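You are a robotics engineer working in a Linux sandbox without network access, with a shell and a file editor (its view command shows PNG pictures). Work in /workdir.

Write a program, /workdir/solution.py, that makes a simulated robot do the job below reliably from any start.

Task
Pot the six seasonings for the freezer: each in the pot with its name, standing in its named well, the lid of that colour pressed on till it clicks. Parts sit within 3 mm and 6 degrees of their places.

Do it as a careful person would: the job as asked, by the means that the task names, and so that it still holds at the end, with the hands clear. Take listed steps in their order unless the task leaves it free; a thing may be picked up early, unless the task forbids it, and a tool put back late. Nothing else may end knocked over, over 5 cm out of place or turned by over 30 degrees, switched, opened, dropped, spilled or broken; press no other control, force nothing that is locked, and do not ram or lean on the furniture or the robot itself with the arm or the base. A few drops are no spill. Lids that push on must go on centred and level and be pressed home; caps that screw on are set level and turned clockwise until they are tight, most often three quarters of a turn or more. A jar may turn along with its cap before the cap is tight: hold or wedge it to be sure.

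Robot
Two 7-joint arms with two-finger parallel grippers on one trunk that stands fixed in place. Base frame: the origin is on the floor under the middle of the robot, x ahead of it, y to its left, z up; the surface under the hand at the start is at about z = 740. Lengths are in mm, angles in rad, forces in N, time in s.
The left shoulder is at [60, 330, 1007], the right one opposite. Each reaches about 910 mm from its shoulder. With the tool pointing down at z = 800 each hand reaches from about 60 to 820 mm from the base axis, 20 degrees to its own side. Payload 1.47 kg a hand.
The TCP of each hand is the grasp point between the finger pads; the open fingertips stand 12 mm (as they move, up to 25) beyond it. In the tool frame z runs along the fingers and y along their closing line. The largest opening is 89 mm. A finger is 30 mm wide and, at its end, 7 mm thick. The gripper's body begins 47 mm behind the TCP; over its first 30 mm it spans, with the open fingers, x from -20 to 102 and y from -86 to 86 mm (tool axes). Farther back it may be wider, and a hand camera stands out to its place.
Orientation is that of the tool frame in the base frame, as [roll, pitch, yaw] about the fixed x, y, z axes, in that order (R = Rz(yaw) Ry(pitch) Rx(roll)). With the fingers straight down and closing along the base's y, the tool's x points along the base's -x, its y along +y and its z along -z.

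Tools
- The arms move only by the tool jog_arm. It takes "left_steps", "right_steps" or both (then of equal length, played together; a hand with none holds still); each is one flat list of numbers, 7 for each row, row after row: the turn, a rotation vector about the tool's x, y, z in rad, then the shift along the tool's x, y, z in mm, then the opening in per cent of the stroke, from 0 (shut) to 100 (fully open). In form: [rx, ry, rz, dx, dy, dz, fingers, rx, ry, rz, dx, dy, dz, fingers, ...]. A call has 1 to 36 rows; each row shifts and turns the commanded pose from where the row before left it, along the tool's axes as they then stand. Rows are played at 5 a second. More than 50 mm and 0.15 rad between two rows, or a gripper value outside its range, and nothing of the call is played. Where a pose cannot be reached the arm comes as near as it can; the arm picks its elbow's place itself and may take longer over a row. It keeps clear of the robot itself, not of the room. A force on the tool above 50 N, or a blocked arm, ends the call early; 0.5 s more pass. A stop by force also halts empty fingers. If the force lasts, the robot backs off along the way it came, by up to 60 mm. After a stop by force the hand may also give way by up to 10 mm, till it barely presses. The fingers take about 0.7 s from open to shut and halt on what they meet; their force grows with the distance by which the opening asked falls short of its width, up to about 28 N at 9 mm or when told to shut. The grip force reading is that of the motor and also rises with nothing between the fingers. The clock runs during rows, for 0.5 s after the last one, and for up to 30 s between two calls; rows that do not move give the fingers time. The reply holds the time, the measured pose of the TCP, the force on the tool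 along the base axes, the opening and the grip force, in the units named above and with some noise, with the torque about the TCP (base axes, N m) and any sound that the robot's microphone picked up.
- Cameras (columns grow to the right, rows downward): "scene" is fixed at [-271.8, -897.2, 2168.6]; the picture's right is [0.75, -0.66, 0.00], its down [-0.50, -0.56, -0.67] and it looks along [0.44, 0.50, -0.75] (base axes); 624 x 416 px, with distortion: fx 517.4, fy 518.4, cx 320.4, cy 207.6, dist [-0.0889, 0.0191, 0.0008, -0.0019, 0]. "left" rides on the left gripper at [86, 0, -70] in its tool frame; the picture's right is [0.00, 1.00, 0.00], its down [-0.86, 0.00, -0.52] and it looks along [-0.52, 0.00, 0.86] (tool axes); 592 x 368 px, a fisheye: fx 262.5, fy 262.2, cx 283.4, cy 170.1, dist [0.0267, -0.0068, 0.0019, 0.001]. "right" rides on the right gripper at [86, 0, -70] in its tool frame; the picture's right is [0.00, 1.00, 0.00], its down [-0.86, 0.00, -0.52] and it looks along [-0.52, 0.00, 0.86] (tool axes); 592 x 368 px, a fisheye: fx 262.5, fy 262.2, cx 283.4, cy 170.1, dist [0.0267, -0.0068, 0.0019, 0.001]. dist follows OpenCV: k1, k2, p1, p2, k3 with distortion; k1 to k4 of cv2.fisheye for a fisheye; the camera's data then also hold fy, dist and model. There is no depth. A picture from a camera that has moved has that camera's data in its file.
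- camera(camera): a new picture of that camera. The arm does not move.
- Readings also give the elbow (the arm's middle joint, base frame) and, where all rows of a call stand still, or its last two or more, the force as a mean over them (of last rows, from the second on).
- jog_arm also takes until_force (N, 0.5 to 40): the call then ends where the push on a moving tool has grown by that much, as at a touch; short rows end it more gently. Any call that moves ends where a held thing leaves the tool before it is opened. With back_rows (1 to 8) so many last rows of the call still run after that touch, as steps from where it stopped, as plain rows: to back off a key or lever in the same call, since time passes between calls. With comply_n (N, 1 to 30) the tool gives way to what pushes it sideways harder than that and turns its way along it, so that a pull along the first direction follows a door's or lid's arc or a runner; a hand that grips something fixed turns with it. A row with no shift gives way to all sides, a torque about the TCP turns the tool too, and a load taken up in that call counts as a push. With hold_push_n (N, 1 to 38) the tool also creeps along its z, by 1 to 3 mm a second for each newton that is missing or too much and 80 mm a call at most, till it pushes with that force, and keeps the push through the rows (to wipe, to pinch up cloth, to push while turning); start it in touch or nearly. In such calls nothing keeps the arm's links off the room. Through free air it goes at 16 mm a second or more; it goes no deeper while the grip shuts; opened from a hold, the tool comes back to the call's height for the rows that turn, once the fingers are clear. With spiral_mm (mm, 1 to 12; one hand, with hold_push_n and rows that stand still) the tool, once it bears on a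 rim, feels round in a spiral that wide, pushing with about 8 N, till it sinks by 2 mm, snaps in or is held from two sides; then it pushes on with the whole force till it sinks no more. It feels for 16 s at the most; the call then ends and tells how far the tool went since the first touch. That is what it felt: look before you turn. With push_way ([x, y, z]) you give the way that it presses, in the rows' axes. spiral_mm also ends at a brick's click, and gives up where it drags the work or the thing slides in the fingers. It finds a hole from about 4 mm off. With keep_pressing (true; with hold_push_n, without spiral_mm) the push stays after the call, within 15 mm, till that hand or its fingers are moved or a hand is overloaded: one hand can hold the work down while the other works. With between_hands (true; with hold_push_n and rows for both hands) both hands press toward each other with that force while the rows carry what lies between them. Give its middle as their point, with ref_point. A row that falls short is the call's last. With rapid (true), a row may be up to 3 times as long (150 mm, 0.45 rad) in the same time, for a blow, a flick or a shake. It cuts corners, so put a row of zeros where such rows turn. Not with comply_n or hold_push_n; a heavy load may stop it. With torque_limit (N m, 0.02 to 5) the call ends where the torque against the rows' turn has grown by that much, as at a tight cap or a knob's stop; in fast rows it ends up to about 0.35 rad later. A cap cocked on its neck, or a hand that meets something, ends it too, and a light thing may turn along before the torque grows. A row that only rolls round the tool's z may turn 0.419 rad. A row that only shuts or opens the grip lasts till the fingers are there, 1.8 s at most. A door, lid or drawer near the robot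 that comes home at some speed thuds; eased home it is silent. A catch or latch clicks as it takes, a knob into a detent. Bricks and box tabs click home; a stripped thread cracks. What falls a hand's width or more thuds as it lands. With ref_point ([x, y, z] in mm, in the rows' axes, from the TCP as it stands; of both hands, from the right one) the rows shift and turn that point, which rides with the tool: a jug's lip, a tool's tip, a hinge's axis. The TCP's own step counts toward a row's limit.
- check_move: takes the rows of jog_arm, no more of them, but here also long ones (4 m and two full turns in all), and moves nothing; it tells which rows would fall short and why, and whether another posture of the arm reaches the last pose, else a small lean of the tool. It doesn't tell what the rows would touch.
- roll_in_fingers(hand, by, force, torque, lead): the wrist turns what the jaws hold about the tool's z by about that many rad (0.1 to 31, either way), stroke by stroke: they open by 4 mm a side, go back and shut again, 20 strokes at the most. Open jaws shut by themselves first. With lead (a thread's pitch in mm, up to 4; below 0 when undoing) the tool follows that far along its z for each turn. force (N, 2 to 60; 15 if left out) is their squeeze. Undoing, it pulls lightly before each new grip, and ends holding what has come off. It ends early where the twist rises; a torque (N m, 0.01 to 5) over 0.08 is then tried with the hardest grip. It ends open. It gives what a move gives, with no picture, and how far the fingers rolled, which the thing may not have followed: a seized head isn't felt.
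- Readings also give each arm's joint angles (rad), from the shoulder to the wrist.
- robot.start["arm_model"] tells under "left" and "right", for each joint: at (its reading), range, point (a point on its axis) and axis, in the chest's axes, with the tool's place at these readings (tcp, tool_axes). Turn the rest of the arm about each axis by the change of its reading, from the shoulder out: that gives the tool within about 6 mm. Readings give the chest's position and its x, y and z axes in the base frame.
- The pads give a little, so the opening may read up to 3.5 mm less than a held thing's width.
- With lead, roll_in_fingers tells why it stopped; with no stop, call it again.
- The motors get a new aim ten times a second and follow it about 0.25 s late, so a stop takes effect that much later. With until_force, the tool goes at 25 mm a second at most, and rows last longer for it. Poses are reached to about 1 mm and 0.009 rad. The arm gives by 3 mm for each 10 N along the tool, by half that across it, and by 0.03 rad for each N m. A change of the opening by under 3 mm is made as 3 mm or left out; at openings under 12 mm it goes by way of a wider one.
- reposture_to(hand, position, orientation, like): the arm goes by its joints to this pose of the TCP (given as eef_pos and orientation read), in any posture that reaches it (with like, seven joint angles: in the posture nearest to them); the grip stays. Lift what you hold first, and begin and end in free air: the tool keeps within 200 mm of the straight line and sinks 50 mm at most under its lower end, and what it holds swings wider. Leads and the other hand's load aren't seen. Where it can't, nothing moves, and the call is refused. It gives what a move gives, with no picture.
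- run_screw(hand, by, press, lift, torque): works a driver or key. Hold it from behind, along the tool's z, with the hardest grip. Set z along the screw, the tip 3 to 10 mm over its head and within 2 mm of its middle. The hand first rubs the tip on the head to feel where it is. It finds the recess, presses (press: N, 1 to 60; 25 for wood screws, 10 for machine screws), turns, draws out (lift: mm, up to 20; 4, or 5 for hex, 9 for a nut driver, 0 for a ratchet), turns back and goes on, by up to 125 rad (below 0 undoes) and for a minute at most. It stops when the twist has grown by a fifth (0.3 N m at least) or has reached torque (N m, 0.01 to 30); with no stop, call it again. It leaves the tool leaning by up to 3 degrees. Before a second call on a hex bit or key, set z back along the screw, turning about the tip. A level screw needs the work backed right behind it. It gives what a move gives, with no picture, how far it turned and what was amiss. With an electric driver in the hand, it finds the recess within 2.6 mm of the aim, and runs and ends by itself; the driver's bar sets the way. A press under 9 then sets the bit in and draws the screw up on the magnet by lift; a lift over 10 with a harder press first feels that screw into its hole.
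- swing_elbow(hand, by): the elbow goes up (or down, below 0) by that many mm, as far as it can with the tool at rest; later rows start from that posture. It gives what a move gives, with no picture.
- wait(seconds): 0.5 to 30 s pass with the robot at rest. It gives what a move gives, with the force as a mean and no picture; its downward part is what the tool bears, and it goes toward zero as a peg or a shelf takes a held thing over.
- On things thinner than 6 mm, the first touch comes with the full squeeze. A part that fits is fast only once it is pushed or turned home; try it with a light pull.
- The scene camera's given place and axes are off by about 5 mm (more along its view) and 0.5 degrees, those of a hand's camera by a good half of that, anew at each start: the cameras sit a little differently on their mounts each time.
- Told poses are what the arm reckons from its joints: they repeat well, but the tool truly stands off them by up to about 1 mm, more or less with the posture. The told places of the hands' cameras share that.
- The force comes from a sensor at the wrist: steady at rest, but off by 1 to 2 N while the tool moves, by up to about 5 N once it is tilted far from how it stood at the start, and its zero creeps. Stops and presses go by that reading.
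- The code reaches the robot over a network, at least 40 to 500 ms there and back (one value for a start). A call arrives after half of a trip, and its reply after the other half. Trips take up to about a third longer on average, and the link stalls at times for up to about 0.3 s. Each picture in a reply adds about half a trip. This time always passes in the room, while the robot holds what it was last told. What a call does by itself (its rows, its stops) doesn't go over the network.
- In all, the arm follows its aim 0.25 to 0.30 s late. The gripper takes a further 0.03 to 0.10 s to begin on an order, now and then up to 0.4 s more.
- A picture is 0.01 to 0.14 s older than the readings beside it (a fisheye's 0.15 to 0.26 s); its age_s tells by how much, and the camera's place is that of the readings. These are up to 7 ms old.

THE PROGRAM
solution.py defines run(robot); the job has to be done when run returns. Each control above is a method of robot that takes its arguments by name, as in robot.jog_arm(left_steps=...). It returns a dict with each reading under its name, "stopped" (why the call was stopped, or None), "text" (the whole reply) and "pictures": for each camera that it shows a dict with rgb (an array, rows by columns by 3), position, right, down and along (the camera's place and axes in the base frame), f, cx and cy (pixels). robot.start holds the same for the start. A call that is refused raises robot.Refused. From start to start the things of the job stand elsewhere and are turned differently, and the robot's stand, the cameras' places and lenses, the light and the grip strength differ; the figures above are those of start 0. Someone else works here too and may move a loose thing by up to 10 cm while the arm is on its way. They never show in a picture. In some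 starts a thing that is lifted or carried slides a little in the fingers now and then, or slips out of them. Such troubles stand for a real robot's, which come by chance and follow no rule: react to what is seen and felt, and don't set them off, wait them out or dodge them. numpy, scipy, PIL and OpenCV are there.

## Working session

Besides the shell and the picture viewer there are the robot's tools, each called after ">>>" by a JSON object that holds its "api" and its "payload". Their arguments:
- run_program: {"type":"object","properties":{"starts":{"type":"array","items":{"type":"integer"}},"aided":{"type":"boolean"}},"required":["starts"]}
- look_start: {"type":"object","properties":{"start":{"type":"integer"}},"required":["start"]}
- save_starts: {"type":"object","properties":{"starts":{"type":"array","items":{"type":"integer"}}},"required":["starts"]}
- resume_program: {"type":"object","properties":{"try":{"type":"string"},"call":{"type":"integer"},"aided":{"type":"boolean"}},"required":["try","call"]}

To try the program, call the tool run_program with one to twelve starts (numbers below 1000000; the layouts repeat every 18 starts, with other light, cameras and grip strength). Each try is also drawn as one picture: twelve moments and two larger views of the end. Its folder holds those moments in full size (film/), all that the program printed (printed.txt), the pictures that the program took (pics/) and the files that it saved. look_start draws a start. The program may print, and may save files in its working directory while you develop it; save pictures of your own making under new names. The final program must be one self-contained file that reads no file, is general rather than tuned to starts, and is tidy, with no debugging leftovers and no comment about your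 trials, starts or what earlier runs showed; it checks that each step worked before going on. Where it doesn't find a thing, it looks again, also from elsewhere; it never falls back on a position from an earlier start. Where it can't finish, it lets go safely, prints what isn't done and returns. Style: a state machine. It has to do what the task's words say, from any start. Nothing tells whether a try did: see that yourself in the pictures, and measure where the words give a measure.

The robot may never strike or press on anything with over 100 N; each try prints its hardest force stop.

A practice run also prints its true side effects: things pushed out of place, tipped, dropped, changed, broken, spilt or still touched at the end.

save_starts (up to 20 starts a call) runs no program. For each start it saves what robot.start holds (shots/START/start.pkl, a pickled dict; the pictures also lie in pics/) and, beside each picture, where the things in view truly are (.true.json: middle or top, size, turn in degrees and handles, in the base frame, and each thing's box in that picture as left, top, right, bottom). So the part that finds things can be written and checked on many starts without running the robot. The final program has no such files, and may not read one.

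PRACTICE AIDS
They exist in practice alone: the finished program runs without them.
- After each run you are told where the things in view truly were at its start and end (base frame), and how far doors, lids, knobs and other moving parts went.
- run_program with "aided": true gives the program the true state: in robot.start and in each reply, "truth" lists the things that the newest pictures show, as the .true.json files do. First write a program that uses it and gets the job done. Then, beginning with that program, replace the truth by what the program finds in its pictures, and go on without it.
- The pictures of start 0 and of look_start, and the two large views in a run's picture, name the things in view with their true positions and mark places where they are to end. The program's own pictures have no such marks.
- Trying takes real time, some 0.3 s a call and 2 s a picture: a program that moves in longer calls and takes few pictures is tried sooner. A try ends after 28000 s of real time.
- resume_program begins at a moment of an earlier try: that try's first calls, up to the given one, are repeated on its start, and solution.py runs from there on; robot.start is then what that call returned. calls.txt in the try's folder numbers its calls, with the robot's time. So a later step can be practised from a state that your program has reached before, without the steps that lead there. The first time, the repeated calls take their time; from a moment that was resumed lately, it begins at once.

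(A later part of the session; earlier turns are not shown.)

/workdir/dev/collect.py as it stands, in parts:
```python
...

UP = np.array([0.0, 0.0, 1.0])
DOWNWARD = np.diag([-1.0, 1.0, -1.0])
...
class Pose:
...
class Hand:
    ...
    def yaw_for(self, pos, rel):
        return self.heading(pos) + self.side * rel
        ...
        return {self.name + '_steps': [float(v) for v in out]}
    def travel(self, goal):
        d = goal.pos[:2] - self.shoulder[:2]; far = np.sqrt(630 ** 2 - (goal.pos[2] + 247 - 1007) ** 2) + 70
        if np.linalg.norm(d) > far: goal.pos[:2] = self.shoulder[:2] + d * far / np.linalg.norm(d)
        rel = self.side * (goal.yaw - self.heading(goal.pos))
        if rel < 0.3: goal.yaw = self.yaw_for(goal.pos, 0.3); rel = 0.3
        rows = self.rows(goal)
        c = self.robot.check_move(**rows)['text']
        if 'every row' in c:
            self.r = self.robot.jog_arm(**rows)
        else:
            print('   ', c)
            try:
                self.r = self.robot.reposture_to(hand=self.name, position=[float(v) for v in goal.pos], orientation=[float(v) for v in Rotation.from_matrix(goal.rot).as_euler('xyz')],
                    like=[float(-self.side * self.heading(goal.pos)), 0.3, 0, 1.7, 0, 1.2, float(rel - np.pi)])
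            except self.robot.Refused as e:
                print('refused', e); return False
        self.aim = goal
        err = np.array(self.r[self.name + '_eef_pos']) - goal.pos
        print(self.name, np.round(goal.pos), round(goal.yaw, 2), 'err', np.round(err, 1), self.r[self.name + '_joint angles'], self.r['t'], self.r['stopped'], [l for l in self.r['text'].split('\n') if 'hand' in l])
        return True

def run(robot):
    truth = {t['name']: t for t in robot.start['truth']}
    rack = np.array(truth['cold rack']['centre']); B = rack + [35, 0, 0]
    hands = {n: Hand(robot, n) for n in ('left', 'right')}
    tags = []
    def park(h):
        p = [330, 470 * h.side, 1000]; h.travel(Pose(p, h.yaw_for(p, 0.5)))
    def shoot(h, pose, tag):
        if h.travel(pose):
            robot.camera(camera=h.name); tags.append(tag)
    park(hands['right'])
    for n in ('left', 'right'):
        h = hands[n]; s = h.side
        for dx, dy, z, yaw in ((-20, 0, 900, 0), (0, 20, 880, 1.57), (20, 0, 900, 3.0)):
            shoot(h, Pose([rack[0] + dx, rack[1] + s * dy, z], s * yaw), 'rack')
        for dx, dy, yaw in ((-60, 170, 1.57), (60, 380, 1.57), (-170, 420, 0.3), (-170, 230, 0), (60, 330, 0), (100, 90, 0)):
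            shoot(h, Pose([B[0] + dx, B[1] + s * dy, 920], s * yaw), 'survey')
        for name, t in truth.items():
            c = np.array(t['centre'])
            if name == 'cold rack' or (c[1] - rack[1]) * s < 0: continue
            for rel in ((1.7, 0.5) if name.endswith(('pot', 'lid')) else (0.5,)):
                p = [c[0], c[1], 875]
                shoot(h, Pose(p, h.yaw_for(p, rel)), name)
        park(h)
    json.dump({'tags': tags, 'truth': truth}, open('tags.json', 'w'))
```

>>> {"api": "run_program", "payload": {"starts": [0,1,2], "aided": true}}

```text
start 0: the program ran to its end; ended at 130 s after 132 calls; force stops 0; side effects: none; picture: runs/007_start0/film.png
truly, at the start (base frame, mm): cold rack middle [486.0, 43.0, 768.0], turned -88.0 degrees; chilli pot middle [651.0, 393.0, 777.0], turned 115.0 degrees; garlic head middle [693.0, -41.0, 769.0], turned -105.0 degrees; ginger pot middle [434.0, 461.0, 777.0], turned 81.0 degrees; garlic pot middle [527.0, 488.0, 773.0], turned 81.0 degrees; ginger piece middle [650.0, 120.0, 761.0], turned -37.0 degrees; lime pot middle [382.0, 273.0, 777.0], turned -155.0 degrees; shallot pot middle [529.0, 242.0, 777.0], turned 22.0 degrees; bonnet chilli middle [693.0, 255.0, 766.0], turned 27.0 degrees; shallot middle [651.0, 197.0, 768.0], turned 11.0 degrees; turmeric pot middle [466.0, 335.0, 777.0], turned 173.0 degrees; turmeric piece middle [528.0, -232.0, 760.0], turned 125.0 degrees; lime middle [660.0, -184.0, 769.0], turned -12.0 degrees; red lid middle [528.0, -335.0, 766.0], turned -146.0 degrees; yellow lid middle [379.0, -285.0, 764.0], turned 170.0 degrees; green lid middle [637.0, -373.0, 766.0], turned 158.0 degrees
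truly, at the end (base frame, mm): cold rack middle [486.0, 43.0, 768.0], turned -88.0 degrees; chilli pot middle [651.0, 393.0, 777.0], turned 115.0 degrees; garlic head middle [693.0, -41.0, 769.0], turned -105.0 degrees; ginger pot middle [434.0, 461.0, 777.0], turned 81.0 degrees; garlic pot middle [527.0, 488.0, 773.0], turned 81.0 degrees; ginger piece middle [650.0, 120.0, 761.0], turned -37.0 degrees; lime pot middle [382.0, 273.0, 777.0], turned -155.0 degrees; shallot pot middle [529.0, 242.0, 777.0], turned 22.0 degrees; bonnet chilli middle [693.0, 255.0, 766.0], turned 27.0 degrees; shallot middle [651.0, 197.0, 768.0], turned 11.0 degrees; turmeric pot middle [466.0, 335.0, 777.0], turned 173.0 degrees; turmeric piece middle [528.0, -232.0, 760.0], turned 125.0 degrees; lime middle [660.0, -184.0, 769.0], turned -12.0 degrees; red lid middle [528.0, -335.0, 766.0], turned -146.0 degrees; yellow lid middle [379.0, -285.0, 764.0], turned 170.0 degrees; green lid middle [637.0, -373.0, 766.0], turned 158.0 degrees

left [ 330.  470. 1000.] 0.98 err [-0.6  0.3 -0.7] [2.264, 0.634, -2.822, 2.478, 0.197, 1.279, -2.834] 72.6 None []
right [466.  43. 900.] 0 err [ 0.  -0.5 -0.4] [1.456, 0.461, -0.829, 1.799, 0.389, 1.052, -2.656] 76.1 None []
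right [486.  23. 880.] -1.57 err [ 0.6 -0.3  0.2] [1.59, 0.663, -1.101, 1.787, 0.661, 1.114, -1.304] 79.4 None []
right [506.  43. 900.] -3.0 err [ 0.4 -0.3 -0.1] [1.6, 0.881, -1.281, 1.609, 0.866, 1.321, 0.047] 82.4 None []
right [ 461. -127.  920.] -1.57 err [ 0.   0.2 -0.3] [2.021, 0.347, -1.637, 2.18, 0.407, 1.023, -1.417] 85.4 None []
right [ 581. -337.  920.] -1.57 err [ 0.2 -1.   0.4] [1.012, 0.471, -1.176, 1.892, 0.485, 1.107, -1.925] 87.7 None []
right [ 351. -377.  920.] -0.46 err [-0.3  0.3 -0.4] [2.569, 0.618, -2.749, 2.695, 0.258, 1.037, -3.061] 90.3 None []
right [ 351. -187.  920.] 0 err [0.3 0.4 0.5] [2.876, 0.572, -2.464, 2.594, 0.4, 1.049, -3.018] 92.5 None []
right [ 581. -287.  920.] -0.22 err [-0.8 -0.2  1.4] [2.529, -0.288, -2.381, 1.906, -0.234, 1.037, -2.677] 95.4 None []
right [621. -47. 920.] 0 err [ 0.5 -1.3  0.5] [2.995, -0.805, -2.185, 1.326, -0.651, 1.337, -2.327] 97.6 None []
    right hand would fall short: row 2 (row 2: joint 1 at its end (1 is at the shoulder); short by 4.0 mm and 0.0 rad; another posture of the arm reaches the last pose)
right [687. -44. 875.] -0.07 err [-0.9  0.5  0.6] [0.23, 0.935, 0.394, 0.956, -0.325, 1.302, -2.508] 103.0 None []
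right [ 528. -232.  875.] -0.29 err [0.4 0.9 0. ] [-0.216, 0.157, 0.436, 2.149, -0.093, 0.848, -2.574] 106.0 None []
right [ 660. -184.  875.] -0.26 err [-0.3 -0.3  0.7] [-0.061, 0.618, 0.396, 1.494, -0.255, 1.082, -2.489] 108.5 None []
right [ 528. -335.  875.] -1.71 err [ 0.1 -0.5 -0.5] [-0.182, 0.113, 0.175, 2.192, -0.028, 0.836, -1.426] 112.2 None []
right [ 528. -335.  875.] -0.51 err [ 0.3  1.  -0.2] [-0.244, 0.117, 0.241, 2.187, -0.038, 0.841, -2.616] 115.1 None []
right [ 379. -285.  875.] -1.56 err [-1.   0.  -0.7] [-0.183, -0.393, 0.328, 2.697, 0.171, 0.824, -1.578] 117.6 None []
right [ 379. -285.  875.] -0.36 err [ 0.5  0.1 -0.3] [0.038, -0.368, 0.103, 2.69, 0.051, 0.82, -2.684] 120.4 None []
right [ 637. -373.  875.] -1.77 err [0.5 0.3 0.1] [-0.063, 0.452, -0.01, 1.709, 0.0, 0.981, -1.442] 124.1 None []
right [ 637. -373.  875.] -0.57 err [-0.7 -0.4  0.8] [-0.239, 0.454, 0.195, 1.712, -0.106, 0.983, -2.578] 126.9 None []
right [ 330. -470. 1000.] -0.98 err [ 1.  -0.5 -0.1] [-0.48, -0.592, 0.003, 2.478, -0.002, 1.257, -2.644] 130.2 None []

start 1: the program ran to its end; ended at 136 s after 132 calls; force stops 0; side effects: none; picture: runs/007_start1/film.png
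truly, at the start (base frame, mm): cold rack middle [492.0, -78.0, 768.0], turned -88.0 degrees; chilli pot middle [570.0, 140.0, 777.0], turned 153.0 degrees; garlic head middle [755.0, -22.0, 752.0], turned 34.0 degrees; ginger pot middle [511.0, 221.0, 777.0], turned -88.0 degrees; garlic pot middle [369.0, 331.0, 777.0], turned -30.0 degrees; ginger piece middle [655.0, -3.0, 761.0], turned -39.0 degrees; lime pot middle [440.0, 149.0, 777.0], turned -178.0 degrees; shallot pot middle [586.0, 306.0, 777.0], turned -165.0 degrees; bonnet chilli middle [372.0, 232.0, 766.0], turned -64.0 degrees; shallot middle [657.0, 76.0, 768.0], turned 11.0 degrees; turmeric pot middle [505.0, 346.0, 777.0], turned -104.0 degrees; turmeric piece middle [707.0, -74.0, 760.0], turned -5.0 degrees; lime middle [667.0, -305.0, 769.0], turned -12.0 degrees; red lid middle [490.0, -534.0, 757.0], turned 87.0 degrees; yellow lid middle [572.0, -306.0, 766.0], turned 62.0 degrees; green lid middle [379.0, -388.0, 761.0], turned 123.0 degrees
truly, at the end (base frame, mm): cold rack middle [492.0, -78.0, 768.0], turned -88.0 degrees; chilli pot middle [570.0, 140.0, 777.0], turned 153.0 degrees; garlic head middle [755.0, -22.0, 752.0], turned 34.0 degrees; ginger pot middle [511.0, 221.0, 777.0], turned -88.0 degrees; garlic pot middle [369.0, 331.0, 777.0], turned -30.0 degrees; ginger piece middle [655.0, -3.0, 761.0], turned -39.0 degrees; lime pot middle [440.0, 149.0, 777.0], turned -178.0 degrees; shallot pot middle [586.0, 306.0, 777.0], turned -165.0 degrees; bonnet chilli middle [372.0, 232.0, 766.0], turned -64.0 degrees; shallot middle [657.0, 76.0, 768.0], turned 11.0 degrees; turmeric pot middle [505.0, 346.0, 777.0], turned -104.0 degrees; turmeric piece middle [707.0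, -74.0, 760.0], turned -5.0 degrees; lime middle [667.0, -305.0, 769.0], turned -12.0 degrees; red lid middle [490.0, -534.0, 757.0], turned 87.0 degrees; yellow lid middle [572.0, -306.0, 766.0], turned 62.0 degrees; green lid middle [379.0, -388.0, 761.0], turned 123.0 degrees
.321, 0.707, 0.117, 1.302, -0.08, 1.138, -2.601] 71.7 None []
left [505. 346. 875.] 1.74 err [ 0.9 -0.3  0. ] [0.157, 0.047, -0.195, 2.272, 0.016, 0.824, -1.457] 75.9 None []
left [505. 346. 875.] 0.54 err [ 0.5 -0.2  0.1] [0.117, 0.047, -0.155, 2.269, 0.016, 0.827, -2.655] 78.9 None []
left [645. -35. 875.] -0.06 err [ 0.  -1.6 -0.4] [0.513, 0.918, 0.094, 0.941, -0.08, 1.288, -2.609] 82.1 None []
left [ 330.  470. 1000.] 0.98 err [-0.1  0.2 -0.8] [-0.037, -0.646, -0.361, 2.48, -0.215, 1.281, -2.433] 86.0 None []
right [472. -78. 900.] 0 err [ 0.3 -0.6  0. ] [1.637, 0.276, -1.152, 2.091, 0.311, 0.958, -2.824] 89.6 None []
right [492. -98. 880.] -1.57 err [-0.3 -0.8  0.5] [1.702, 0.592, -1.354, 2.058, 0.677, 1.051, -1.564] 93.7 None []
right [512. -78. 900.] -3.0 err [0.2 0.  0.1] [1.672, 0.871, -1.484, 1.89, 0.908, 1.3, -0.237] 96.8 None []
right [ 467. -248.  920.] -1.57 err [0.4 0.  0.5] [1.965, 0.463, -1.869, 2.288, 0.513, 1.065, -1.782] 99.9 None []
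right [ 587. -458.  920.] -1.57 err [ 0.9 -0.7  0.8] [0.688, 0.543, -1.115, 1.789, 0.534, 1.154, -2.173] 102.3 None []
right [ 357. -498.  920.] -0.81 err [0.5 0.1 0.7] [2.065, 0.445, -2.608, 2.552, 0.265, 0.993, -3.063] 104.8 None []
right [ 357. -308.  920.] -0.23 err [0.3 0.5 0.6] [2.798, 0.597, -2.742, 2.677, 0.251, 1.04, -3.058] 106.9 None []
right [ 587. -408.  920.] -0.45 err [ 0.4  0.  -0.3] [2.421, -0.309, -2.505, 1.855, -0.209, 1.049, -2.7] 109.3 None []
right [ 627. -168.  920.] -0.02 err [ 0.7 -0.8  0.8] [2.756, -0.609, -2.271, 1.564, -0.489, 1.204, -2.543] 111.6 None []
right [ 667. -305.  875.] -0.46 err [0.7 1.6 1.7] [2.628, -0.679, -2.402, 1.534, -0.489, 1.121, -2.353] 114.3 None []
right [ 490. -534.  875.] -2.14 err [1.2 0.2 0.1] [2.169, -0.162, -2.595, 2.152, -0.112, 0.853, -1.36] 118.6 None []
right [ 490. -534.  875.] -0.94 err [1.3 0.5 1.1] [2.004, -0.18, -2.423, 2.152, -0.157, 0.859, -2.525] 121.5 None []
right [ 572. -306.  875.] -1.65 err [ 0.1 -0.9  0.7] [2.524, -0.319, -2.429, 2.0, -0.264, 0.916, -1.255] 124.6 None []
right [ 572. -306.  875.] -0.45 err [ 0.4 -0.3  0.9] [2.342, -0.384, -2.224, 1.998, -0.377, 0.935, -2.374] 128.2 None []
right [ 379. -388.  875.] -1.88 err [0.3 0.  0.8] [2.176, 0.503, -2.353, 2.665, 0.454, 0.897, -1.801] 131.4 None []
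right [ 379. -388.  875.] -0.68 err [ 0.6 -0.1  0.6] [2.398, 0.426, -2.571, 2.677, 0.302, 0.848, -2.885] 134.3 None []
right [ 330. -470. 1000.] -0.98 err [0.6 0.1 0.7] [2.26, 0.635, -2.817, 2.477, 0.201, 1.279, -2.841] 136.2 None []

start 2: the program ran to its end; ended at 151 s after 132 calls; force stops 0; side effects: none; picture: runs/007_start2/film.png
truly, at the start (base frame, mm): cold rack middle [468.0, -47.0, 768.0], turned 97.0 degrees; chilli pot middle [491.0, 410.0, 773.0], turned -77.0 degrees; garlic head middle [585.0, -371.0, 769.0], turned -31.0 degrees; ginger pot middle [650.0, 342.0, 777.0], turned -147.0 degrees; garlic pot middle [376.0, 270.0, 773.0], turned -12.0 degrees; ginger piece middle [660.0, 32.0, 761.0], turned -42.0 degrees; lime pot middle [401.0, 155.0, 777.0], turned 162.0 degrees; shallot pot middle [490.0, 289.0, 777.0], turned -129.0 degrees; bonnet chilli middle [591.0, 147.0, 766.0], turned -27.0 degrees; shallot middle [666.0, 111.0, 768.0], turned 8.0 degrees; turmeric pot middle [572.0, 259.0, 777.0], turned -93.0 degrees; turmeric piece middle [720.0, -284.0, 751.0], turned -57.0 degrees; lime middle [655.0, -270.0, 769.0], turned -15.0 degrees; red lid middle [556.0, -455.0, 766.0], turned 7.0 degrees; yellow lid middle [372.0, -247.0, 764.0], turned -95.0 degrees; green lid middle [467.0, -416.0, 766.0], turned 121.0 degrees
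truly, at the end (base frame, mm): cold rack middle [468.0, -47.0, 768.0], turned 97.0 degrees; chilli pot middle [491.0, 410.0, 773.0], turned -77.0 degrees; garlic head middle [585.0, -371.0, 769.0], turned -31.0 degrees; ginger pot middle [650.0, 342.0, 777.0], turned -147.0 degrees; garlic pot middle [376.0, 270.0, 773.0], turned -12.0 degrees; ginger piece middle [660.0, 32.0, 761.0], turned -42.0 degrees; lime pot middle [401.0, 155.0, 777.0], turned 162.0 degrees; shallot pot middle [490.0, 289.0, 777.0], turned -129.0 degrees; bonnet chilli middle [591.0, 147.0, 766.0], turned -27.0 degrees; shallot middle [666.0, 111.0, 768.0], turned 8.0 degrees; turmeric pot middle [572.0, 259.0, 777.0], turned -93.0 degrees; turmeric piece middle [720.0, -284.0, 751.0], turned -57.0 degrees; lime middle [655.0, -270.0, 769.0], turned -15.0 degrees; red lid middle [556.0, -455.0, 766.0], turned 7.0 degrees; yellow lid middle [372.0, -247.0, 764.0], turned -95.0 degrees; green lid middle [467.0, -416.0, 766.0], turned 121.0 degrees
686, 1.92, -0.974, 1.269, -0.805] 78.4 None []
left [572. 259. 875.] 0.36 err [ 1.1 -0.2  0.3] [2.121, -1.07, -1.593, 1.899, -1.096, 1.395, -1.946] 81.9 None []
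left [ 330.  470. 1000.] 0.98 err [ 0.1 -1.1 -0.6] [0.949, -1.262, -0.864, 2.402, -0.834, 1.759, -1.766] 85.1 None []
right [448. -47. 900.] 0 err [ 1.  -1.2  0.1] [1.662, 0.227, -1.08, 2.105, 0.244, 0.942, -2.695] 89.2 None []
right [468. -67. 880.] -1.57 err [ 0.6 -1.3  0.5] [1.77, 0.513, -1.316, 2.08, 0.593, 1.011, -1.431] 93.8 None []
right [488. -47. 900.] -3.0 err [ 0.3 -0.1  0. ] [1.758, 0.801, -1.454, 1.918, 0.85, 1.248, -0.133] 97.6 None []
right [ 443. -217.  920.] -1.57 err [ 0.1 -0.6  0. ] [2.208, 0.45, -2.005, 2.356, 0.48, 1.037, -1.672] 101.2 None []
right [ 563. -427.  920.] -1.57 err [0.5 0.  1.2] [1.934, -0.387, -2.009, 1.936, -0.4, 1.066, -1.478] 104.8 None []
right [ 333. -467.  920.] -0.77 err [0.3 0.5 0.3] [2.236, 0.569, -2.724, 2.656, 0.26, 1.028, -3.058] 108.2 None []
right [ 333. -277.  920.] -0.11 err [ 0.8 -0.5  0.6] [2.948, 0.672, -2.782, 2.726, 0.251, 1.073, -3.063] 111.6 None []
right [ 563. -377.  920.] -0.39 err [ 0.2 -0.6  0.2] [2.461, -0.199, -2.519, 1.977, -0.141, 1.007, -2.742] 115.2 None []
right [ 603. -137.  920.] 0 err [ 0.8 -1.3  0.3] [2.747, -0.581, -2.211, 1.635, -0.494, 1.182, -2.484] 118.0 None []
right [ 585. -371.  875.] -0.58 err [0.1 0.7 1. ] [2.32, -0.403, -2.32, 1.939, -0.365, 0.949, -2.388] 121.7 None []
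right [ 720. -284.  875.] -0.43 err [ 0.5 -0.9  0.6] [2.791, -0.88, -2.433, 1.185, -0.555, 1.262, -2.374] 124.1 None []
right [ 655. -270.  875.] -0.4 err [0.7 0.1 0.3] [2.637, -0.663, -2.356, 1.588, -0.511, 1.103, -2.33] 126.9 None []
right [ 556. -455.  875.] -1.95 err [ 0.4 -0.5 -0.3] [2.374, -0.284, -2.588, 2.009, -0.19, 0.897, -1.306] 130.7 None []
right [ 556. -455.  875.] -0.75 err [ 0.4 -0.2  0. ] [2.22, -0.316, -2.419, 2.011, -0.265, 0.906, -2.45] 134.2 None []
right [ 372. -247.  875.] -1.44 err [-0.1 -0.4  0.4] [2.529, 0.559, -2.267, 2.667, 0.532, 0.925, -1.859] 137.2 None []
right [ 372. -247.  875.] -0.24 err [0.5 0.1 0.1] [2.756, 0.452, -2.489, 2.677, 0.36, 0.864, -2.925] 140.7 None []
right [ 467. -416.  875.] -1.91 err [ 0.1 -0.7  0.5] [2.126, 0.073, -2.34, 2.384, 0.077, 0.805, -1.499] 144.7 None []
right [ 467. -416.  875.] -0.71 err [ 0.3 -0.6  0.1] [2.073, 0.072, -2.288, 2.379, 0.079, 0.81, -2.702] 148.2 None []
right [ 330. -470. 1000.] -0.98 err [-0.1 -0.1 -0.5] [2.086, 0.681, -2.686, 2.477, 0.297, 1.302, -2.932] 151.0 None []
```

```bash
cd /workdir; ls runs; cat runs/*8_start1/printed.txt | cut -c1-250
```

```text
002_start0
003_start0
004_start0
005_start0
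006_start0
007_start0
007_start1
007_start2cat: 'runs/*8_start1/printed.txt': No such file or directory
```

```bash
cd /workdir; python3 - <<'EOF'
s=open('dev/collect.py').read()
s=s.replace("UP = np.array","import builtins\n_log=[]\ndef print(*a): _log.append(' '.join(map(str,a)))\nUP = np.array",1)
s=s.replace("def travel(self, goal):","def travel(self, goal, force=False):").replace("if 'every row' in c:","if 'every row' in c and not force:")
s=s.replace("def park(h):\n        p = [330, 470 * h.side, 1000]; h.travel(Pose(p, h.yaw_for(p, 0.5)))","def park(h, force=False):\n        p = [400, 450 * h.side, 1000]; h.travel(Pose(p, h.yaw_for(p, 0.6)), force)")
s=s.replace("park(hands['right'])\n","park(hands['right'], True); park(hands['left'], True)\n")
s+="    open('log.txt','w').write('\\n'.join(_log))\n"
open('dev/collect.py','w').write(s)
EOF
cp dev/collect.py solution.py
```

```text
(no output)
```

>>> {"api": "run_program", "payload": {"starts": [3,4,5,6,7,8,9,10], "aided": true}}

```text
start 3: the program ran to its end; ended at 159 s after 134 calls; force stops 0; side effects: none; picture: runs/008_start3/film.png
truly, at the start (base frame, mm): cold rack middle [403.0, 29.0, 768.0], turned -86.0 degrees; chilli pot middle [396.0, 326.0, 777.0], turned 4.0 degrees; garlic head middle [364.0, -241.0, 769.0], turned 97.0 degrees; ginger pot middle [489.0, 330.0, 777.0], turned -16.0 degrees; garlic pot middle [456.0, 450.0, 777.0], turned -99.0 degrees; ginger piece middle [565.0, 111.0, 761.0], turned -35.0 degrees; lime pot middle [316.0, 404.0, 777.0], turned -176.0 degrees; shallot pot middle [617.0, 349.0, 773.0], turned 169.0 degrees; bonnet chilli middle [580.0, 28.0, 766.0], turned -147.0 degrees; shallot middle [563.0, 188.0, 768.0], turned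 13.0 degrees; turmeric pot middle [261.0, 215.0, 772.0], turned 95.0 degrees; turmeric piece middle [514.0, -254.0, 760.0], turned 127.0 degrees; lime middle [583.0, -193.0, 769.0], turned -10.0 degrees; red lid middle [527.0, -349.0, 766.0], turned 25.0 degrees; yellow lid middle [322.0, -160.0, 766.0], turned 6.0 degrees; green lid middle [397.0, -427.0, 757.0], turned -114.0 degrees
truly, at the end (base frame, mm): cold rack middle [403.0, 29.0, 768.0], turned -86.0 degrees; chilli pot middle [396.0, 326.0, 777.0], turned 4.0 degrees; garlic head middle [364.0, -241.0, 769.0], turned 97.0 degrees; ginger pot middle [489.0, 330.0, 777.0], turned -16.0 degrees; garlic pot middle [456.0, 450.0, 777.0], turned -99.0 degrees; ginger piece middle [565.0, 111.0, 761.0], turned -35.0 degrees; lime pot middle [316.0, 404.0, 777.0], turned -176.0 degrees; shallot pot middle [617.0, 349.0, 773.0], turned 169.0 degrees; bonnet chilli middle [580.0, 28.0, 766.0], turned -147.0 degrees; shallot middle [563.0, 188.0, 768.0], turned 13.0 degrees; turmeric pot middle [261.0, 215.0, 772.0], turned 95.0 degrees; turmeric piece middle [514.0, -254.0, 760.0], turned 127.0 degrees; lime middle [583.0, -193.0, 769.0], turned -10.0 degrees; red lid middle [527.0, -349.0, 766.0], turned 25.0 degrees; yellow lid middle [322.0, -160.0, 766.0], turned 6.0 degrees; green lid middle [397.0, -427.0, 757.0], turned -114.0 degrees

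start 4: the program ran to its end; ended at 150 s after 134 calls; force stops 0; side effects: none; picture: runs/008_start4/film.png
truly, at the start (base frame, mm): cold rack middle [438.0, -72.0, 768.0], turned -89.0 degrees; chilli pot middle [495.0, 252.0, 777.0], turned -46.0 degrees; garlic head middle [581.0, -129.0, 769.0], turned -100.0 degrees; ginger pot middle [669.0, 170.0, 773.0], turned 89.0 degrees; garlic pot middle [335.0, 379.0, 771.0], turned -115.0 degrees; ginger piece middle [602.0, -1.0, 761.0], turned -40.0 degrees; lime pot middle [375.0, 137.0, 777.0], turned -89.0 degrees; shallot pot middle [507.0, 380.0, 771.0], turned 103.0 degrees; bonnet chilli middle [590.0, 292.0, 766.0], turned -28.0 degrees; shallot middle [606.0, 78.0, 768.0], turned 10.0 degrees; turmeric pot middle [383.0, 235.0, 777.0], turned -98.0 degrees; turmeric piece middle [573.0, 190.0, 760.0], turned 152.0 degrees; lime middle [608.0, -303.0, 769.0], turned -13.0 degrees; red lid middle [382.0, -371.0, 766.0], turned -89.0 degrees; yellow lid middle [369.0, -257.0, 766.0], turned -99.0 degrees; green lid middle [578.0, -456.0, 766.0], turned -163.0 degrees
truly, at the end (base frame, mm): cold rack middle [438.0, -72.0, 768.0], turned -89.0 degrees; chilli pot middle [495.0, 252.0, 777.0], turned -46.0 degrees; garlic head middle [581.0, -129.0, 769.0], turned -100.0 degrees; ginger pot middle [669.0, 170.0, 773.0], turned 89.0 degrees; garlic pot middle [335.0, 379.0, 771.0], turned -115.0 degrees; ginger piece middle [602.0, -1.0, 761.0], turned -40.0 degrees; lime pot middle [375.0, 137.0, 777.0], turned -89.0 degrees; shallot pot middle [507.0, 380.0, 771.0], turned 103.0 degrees; bonnet chilli middle [590.0, 292.0, 766.0], turned -28.0 degrees; shallot middle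 [606.0, 78.0, 768.0], turned 10.0 degrees; turmeric pot middle [383.0, 235.0, 777.0], turned -98.0 degrees; turmeric piece middle [573.0, 190.0, 760.0], turned 152.0 degrees; lime middle [608.0, -303.0, 769.0], turned -13.0 degrees; red lid middle [382.0, -371.0, 766.0], turned -89.0 degrees; yellow lid middle [369.0, -257.0, 766.0], turned -99.0 degrees; green lid middle [578.0, -456.0, 766.0], turned -163.0 degrees

start 5: the program ran to its end; ended at 132 s after 134 calls; force stops 0; side effects: none; picture: runs/008_start5/film.png
truly, at the start (base frame, mm): cold rack middle [494.0, 128.0, 768.0], turned -89.0 degrees; chilli pot middle [562.0, 345.0, 777.0], turned -175.0 degrees; garlic head middle [406.0, -141.0, 769.0], turned -133.0 degrees; ginger pot middle [540.0, 460.0, 777.0], turned 109.0 degrees; garlic pot middle [641.0, 489.0, 777.0], turned 57.0 degrees; ginger piece middle [659.0, 202.0, 761.0], turned -38.0 degrees; lime pot middle [469.0, 310.0, 777.0], turned -96.0 degrees; shallot pot middle [508.0, 554.0, 777.0], turned 85.0 degrees; bonnet chilli middle [767.0, 277.0, 753.0], turned -101.0 degrees; shallot middle [661.0, 280.0, 768.0], turned 10.0 degrees; turmeric pot middle [363.0, 399.0, 772.0], turned 67.0 degrees; turmeric piece middle [724.0, 203.0, 751.0], turned -55.0 degrees; lime middle [665.0, -101.0, 769.0], turned -13.0 degrees; red lid middle [477.0, -194.0, 766.0], turned 175.0 degrees; yellow lid middle [410.0, -54.0, 766.0], turned 1.0 degrees; green lid middle [582.0, -175.0, 766.0], turned 121.0 degrees
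truly, at the end (base frame, mm): cold rack middle [494.0, 128.0, 768.0], turned -89.0 degrees; chilli pot middle [562.0, 345.0, 777.0], turned -175.0 degrees; garlic head middle [406.0, -141.0, 769.0], turned -133.0 degrees; ginger pot middle [540.0, 460.0, 777.0], turned 109.0 degrees; garlic pot middle [641.0, 489.0, 777.0], turned 57.0 degrees; ginger piece middle [659.0, 202.0, 761.0], turned -38.0 degrees; lime pot middle [469.0, 310.0, 777.0], turned -96.0 degrees; shallot pot middle [508.0, 554.0, 777.0], turned 85.0 degrees; bonnet chilli middle [767.0, 277.0, 753.0], turned -101.0 degrees; shallot middle [661.0, 280.0, 768.0], turned 10.0 degrees; turmeric pot middle [363.0, 399.0, 772.0], turned 67.0 degrees; turmeric piece middle [724.0, 203.0, 751.0], turned -55.0 degrees; lime middle [665.0, -101.0, 769.0], turned -13.0 degrees; red lid middle [477.0, -194.0, 766.0], turned 175.0 degrees; yellow lid middle [410.0, -54.0, 766.0], turned 1.0 degrees; green lid middle [582.0, -175.0, 766.0], turned 121.0 degrees

start 6: the program ran to its end; ended at 133 s after 134 calls; force stops 0; side effects: none; picture: runs/008_start6/film.png
truly, at the start (base frame, mm): cold rack middle [473.0, 50.0, 768.0], turned -90.0 degrees; chilli pot middle [689.0, 355.0, 777.0], turned -71.0 degrees; garlic head middle [524.0, 223.0, 769.0], turned 7.0 degrees; ginger pot middle [550.0, 303.0, 777.0], turned 64.0 degrees; garlic pot middle [594.0, 495.0, 773.0], turned 126.0 degrees; ginger piece middle [639.0, 121.0, 761.0], turned -39.0 degrees; lime pot middle [349.0, 268.0, 773.0], turned 97.0 degrees; shallot pot middle [468.0, 421.0, 777.0], turned -173.0 degrees; bonnet chilli middle [718.0, 206.0, 754.0], turned 112.0 degrees; shallot middle [643.0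, 198.0, 768.0], turned 9.0 degrees; turmeric pot middle [349.0, 366.0, 773.0], turned -37.0 degrees; turmeric piece middle [703.0, -13.0, 752.0], turned -107.0 degrees; lime middle [639.0, -183.0, 769.0], turned -14.0 degrees; red lid middle [354.0, -263.0, 763.0], turned 126.0 degrees; yellow lid middle [675.0, -96.0, 766.0], turned -116.0 degrees; green lid middle [641.0, -317.0, 766.0], turned 20.0 degrees
truly, at the end (base frame, mm): cold rack middle [473.0, 50.0, 768.0], turned -90.0 degrees; chilli pot middle [689.0, 355.0, 777.0], turned -71.0 degrees; garlic head middle [524.0, 223.0, 769.0], turned 7.0 degrees; ginger pot middle [550.0, 303.0, 777.0], turned 64.0 degrees; garlic pot middle [594.0, 495.0, 773.0], turned 126.0 degrees; ginger piece middle [639.0, 121.0, 761.0], turned -39.0 degrees; lime pot middle [349.0, 268.0, 773.0], turned 97.0 degrees; shallot pot middle [468.0, 421.0, 777.0], turned -173.0 degrees; bonnet chilli middle [718.0, 206.0, 754.0], turned 112.0 degrees; shallot middle [643.0, 198.0, 768.0], turned 9.0 degrees; turmeric pot middle [349.0, 366.0, 773.0], turned -37.0 degrees; turmeric piece middle [703.0, -13.0, 752.0], turned -107.0 degrees; lime middle [639.0, -183.0, 769.0], turned -14.0 degrees; red lid middle [354.0, -263.0, 763.0], turned 126.0 degrees; yellow lid middle [675.0, -96.0, 766.0], turned -116.0 degrees; green lid middle [641.0, -317.0, 766.0], turned 20.0 degrees

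start 7: the program ran to its end; ended at 155 s after 134 calls; force stops 0; side effects: none; picture: runs/008_start7/film.png
truly, at the start (base frame, mm): cold rack middle [513.0, -4.0, 768.0], turned -88.0 degrees; chilli pot middle [565.0, 190.0, 777.0], turned -7.0 degrees; garlic head middle [688.0, 18.0, 769.0], turned -91.0 degrees; ginger pot middle [469.0, 199.0, 777.0], turned 125.0 degrees; garlic pot middle [404.0, 421.0, 777.0], turned 143.0 degrees; ginger piece middle [677.0, 74.0, 761.0], turned -36.0 degrees; lime pot middle [343.0, 295.0, 766.0], turned 89.0 degrees; shallot pot middle [564.0, 370.0, 777.0], turned -1.0 degrees; bonnet chilli middle [690.0, 210.0, 766.0], turned 91.0 degrees; shallot middle [677.0, 152.0, 768.0], turned 11.0 degrees; turmeric pot middle [652.0, 370.0, 777.0], turned -125.0 degrees; turmeric piece middle [646.0, -53.0, 760.0], turned -22.0 degrees; lime middle [690.0, -229.0, 769.0], turned -11.0 degrees; red lid middle [456.0, -335.0, 766.0], turned 31.0 degrees; yellow lid middle [422.0, -220.0, 766.0], turned 165.0 degrees; green lid middle [484.0, -457.0, 760.0], turned 65.0 degrees
truly, at the end (base frame, mm): cold rack middle [513.0, -4.0, 768.0], turned -88.0 degrees; chilli pot middle [565.0, 190.0, 777.0], turned -7.0 degrees; garlic head middle [688.0, 18.0, 769.0], turned -91.0 degrees; ginger pot middle [469.0, 199.0, 777.0], turned 125.0 degrees; garlic pot middle [404.0, 421.0, 777.0], turned 143.0 degrees; ginger piece middle [677.0, 74.0, 761.0], turned -36.0 degrees; lime pot middle [343.0, 295.0, 766.0], turned 89.0 degrees; shallot pot middle [564.0, 370.0, 777.0], turned -1.0 degrees; bonnet chilli middle [690.0, 210.0, 766.0], turned 91.0 degrees; shallot middle [677.0, 152.0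, 768.0], turned 11.0 degrees; turmeric pot middle [652.0, 370.0, 777.0], turned -125.0 degrees; turmeric piece middle [646.0, -53.0, 760.0], turned -22.0 degrees; lime middle [690.0, -229.0, 769.0], turned -11.0 degrees; red lid middle [456.0, -335.0, 766.0], turned 31.0 degrees; yellow lid middle [422.0, -220.0, 766.0], turned 165.0 degrees; green lid middle [484.0, -457.0, 760.0], turned 65.0 degrees

start 8: the program ran to its end; ended at 131 s after 134 calls; force stops 0; side effects: none; picture: runs/008_start8/film.png
truly, at the start (base frame, mm): cold rack middle [530.0, 7.0, 768.0], turned -90.0 degrees; chilli pot middle [558.0, 217.0, 777.0], turned -90.0 degrees; garlic head middle [624.0, -391.0, 769.0], turned -93.0 degrees; ginger pot middle [508.0, 299.0, 777.0], turned 50.0 degrees; garlic pot middle [426.0, 417.0, 777.0], turned 102.0 degrees; ginger piece middle [694.0, 77.0, 761.0], turned -40.0 degrees; lime pot middle [440.0, 208.0, 777.0], turned 107.0 degrees; shallot pot middle [553.0, 461.0, 771.0], turned -174.0 degrees; bonnet chilli middle [646.0, 244.0, 766.0], turned -170.0 degrees; shallot middle [699.0, 157.0, 768.0], turned 9.0 degrees; turmeric pot middle [648.0, 375.0, 777.0], turned 117.0 degrees; turmeric piece middle [764.0, -48.0, 748.0], turned 45.0 degrees; lime middle [698.0, -225.0, 769.0], turned -13.0 degrees; red lid middle [480.0, -175.0, 766.0], turned 99.0 degrees; yellow lid middle [718.0, -301.0, 766.0], turned -151.0 degrees; green lid middle [708.0, -143.0, 768.0], turned 113.0 degrees
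truly, at the end (base frame, mm): cold rack middle [530.0, 7.0, 768.0], turned -90.0 degrees; chilli pot middle [558.0, 217.0, 777.0], turned -90.0 degrees; garlic head middle [624.0, -391.0, 769.0], turned -93.0 degrees; ginger pot middle [508.0, 299.0, 777.0], turned 50.0 degrees; garlic pot middle [426.0, 417.0, 777.0], turned 102.0 degrees; ginger piece middle [694.0, 77.0, 761.0], turned -40.0 degrees; lime pot middle [440.0, 208.0, 777.0], turned 107.0 degrees; shallot pot middle [553.0, 461.0, 771.0], turned -174.0 degrees; bonnet chilli middle [646.0, 244.0, 766.0], turned -170.0 degrees; shallot middle [699.0, 157.0, 768.0], turned 9.0 degrees; turmeric pot middle [648.0, 375.0, 777.0], turned 117.0 degrees; turmeric piece middle [764.0, -48.0, 748.0], turned 45.0 degrees; lime middle [698.0, -225.0, 769.0], turned -13.0 degrees; red lid middle [480.0, -175.0, 766.0], turned 99.0 degrees; yellow lid middle [718.0, -301.0, 766.0], turned -151.0 degrees; green lid middle [708.0, -143.0, 768.0], turned 113.0 degrees

start 9: the program ran to its end; ended at 131 s after 134 calls; force stops 0; side effects: none; picture: runs/008_start9/film.png
truly, at the start (base frame, mm): cold rack middle [399.0, 91.0, 768.0], turned -92.0 degrees; chilli pot middle [303.0, 286.0, 777.0], turned -14.0 degrees; garlic head middle [499.0, -111.0, 769.0], turned 107.0 degrees; ginger pot middle [434.0, 517.0, 777.0], turned 174.0 degrees; garlic pot middle [349.0, 535.0, 773.0], turned -24.0 degrees; ginger piece middle [566.0, 155.0, 761.0], turned -42.0 degrees; lime pot middle [422.0, 391.0, 777.0], turned -39.0 degrees; shallot pot middle [609.0, 391.0, 777.0], turned 95.0 degrees; bonnet chilli middle [513.0, 457.0, 766.0], turned -53.0 degrees; shallot middle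 [573.0, 234.0, 768.0], turned 7.0 degrees; turmeric pot middle [310.0, 398.0, 777.0], turned 117.0 degrees; turmeric piece middle [508.0, 319.0, 760.0], turned -44.0 degrees; lime middle [559.0, -147.0, 769.0], turned -16.0 degrees; red lid middle [331.0, -205.0, 766.0], turned -92.0 degrees; yellow lid middle [333.0, -118.0, 766.0], turned -92.0 degrees; green lid middle [586.0, -49.0, 768.0], turned -75.0 degrees
truly, at the end (base frame, mm): cold rack middle [399.0, 91.0, 768.0], turned -92.0 degrees; chilli pot middle [303.0, 286.0, 777.0], turned -14.0 degrees; garlic head middle [499.0, -111.0, 769.0], turned 107.0 degrees; ginger pot middle [434.0, 517.0, 777.0], turned 174.0 degrees; garlic pot middle [349.0, 535.0, 773.0], turned -24.0 degrees; ginger piece middle [566.0, 155.0, 761.0], turned -42.0 degrees; lime pot middle [422.0, 391.0, 777.0], turned -39.0 degrees; shallot pot middle [609.0, 391.0, 777.0], turned 95.0 degrees; bonnet chilli middle [513.0, 457.0, 766.0], turned -53.0 degrees; shallot middle [573.0, 234.0, 768.0], turned 7.0 degrees; turmeric pot middle [310.0, 398.0, 777.0], turned 117.0 degrees; turmeric piece middle [508.0, 319.0, 760.0], turned -44.0 degrees; lime middle [559.0, -147.0, 769.0], turned -16.0 degrees; red lid middle [331.0, -205.0, 766.0], turned -92.0 degrees; yellow lid middle [333.0, -118.0, 766.0], turned -92.0 degrees; green lid middle [586.0, -49.0, 768.0], turned -75.0 degrees

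start 10: the program ran to its end; ended at 129 s after 134 calls; force stops 0; side effects: none; picture: runs/008_start10/film.png
truly, at the start (base frame, mm): cold rack middle [540.0, 91.0, 768.0], turned -91.0 degrees; chilli pot middle [595.0, 349.0, 777.0], turned 118.0 degrees; garlic head middle [678.0, -53.0, 769.0], turned -146.0 degrees; ginger pot middle [737.0, 427.0, 777.0], turned 29.0 degrees; garlic pot middle [493.0, 536.0, 773.0], turned -160.0 degrees; ginger piece middle [706.0, 157.0, 761.0], turned -42.0 degrees; lime pot middle [484.0, 302.0, 777.0], turned -91.0 degrees; shallot pot middle [628.0, 485.0, 777.0], turned -176.0 degrees; bonnet chilli middle [722.0, 285.0, 767.0], turned -152.0 degrees; shallot middle [713.0, 236.0, 768.0], turned 8.0 degrees; turmeric pot middle [438.0, 401.0, 777.0], turned -161.0 degrees; turmeric piece middle [745.0, 35.0, 760.0], turned 98.0 degrees; lime middle [703.0, -145.0, 769.0], turned -15.0 degrees; red lid middle [764.0, -226.0, 763.0], turned -109.0 degrees; yellow lid middle [491.0, -203.0, 766.0], turned 43.0 degrees; green lid middle [671.0, -238.0, 766.0], turned -18.0 degrees
truly, at the end (base frame, mm): cold rack middle [540.0, 91.0, 768.0], turned -91.0 degrees; chilli pot middle [595.0, 349.0, 777.0], turned 118.0 degrees; garlic head middle [678.0, -53.0, 769.0], turned -146.0 degrees; ginger pot middle [737.0, 427.0, 777.0], turned 29.0 degrees; garlic pot middle [493.0, 536.0, 773.0], turned -160.0 degrees; ginger piece middle [706.0, 157.0, 761.0], turned -42.0 degrees; lime pot middle [484.0, 302.0, 777.0], turned -91.0 degrees; shallot pot middle [628.0, 485.0, 777.0], turned -176.0 degrees; bonnet chilli middle [722.0, 285.0, 767.0], turned -152.0 degrees; shallot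 middle [713.0, 236.0, 768.0], turned 8.0 degrees; turmeric pot middle [438.0, 401.0, 777.0], turned -161.0 degrees; turmeric piece middle [745.0, 35.0, 760.0], turned 98.0 degrees; lime middle [703.0, -145.0, 769.0], turned -15.0 degrees; red lid middle [764.0, -226.0, 763.0], turned -109.0 degrees; yellow lid middle [491.0, -203.0, 766.0], turned 43.0 degrees; green lid middle [671.0, -238.0, 766.0], turned -18.0 degrees
```

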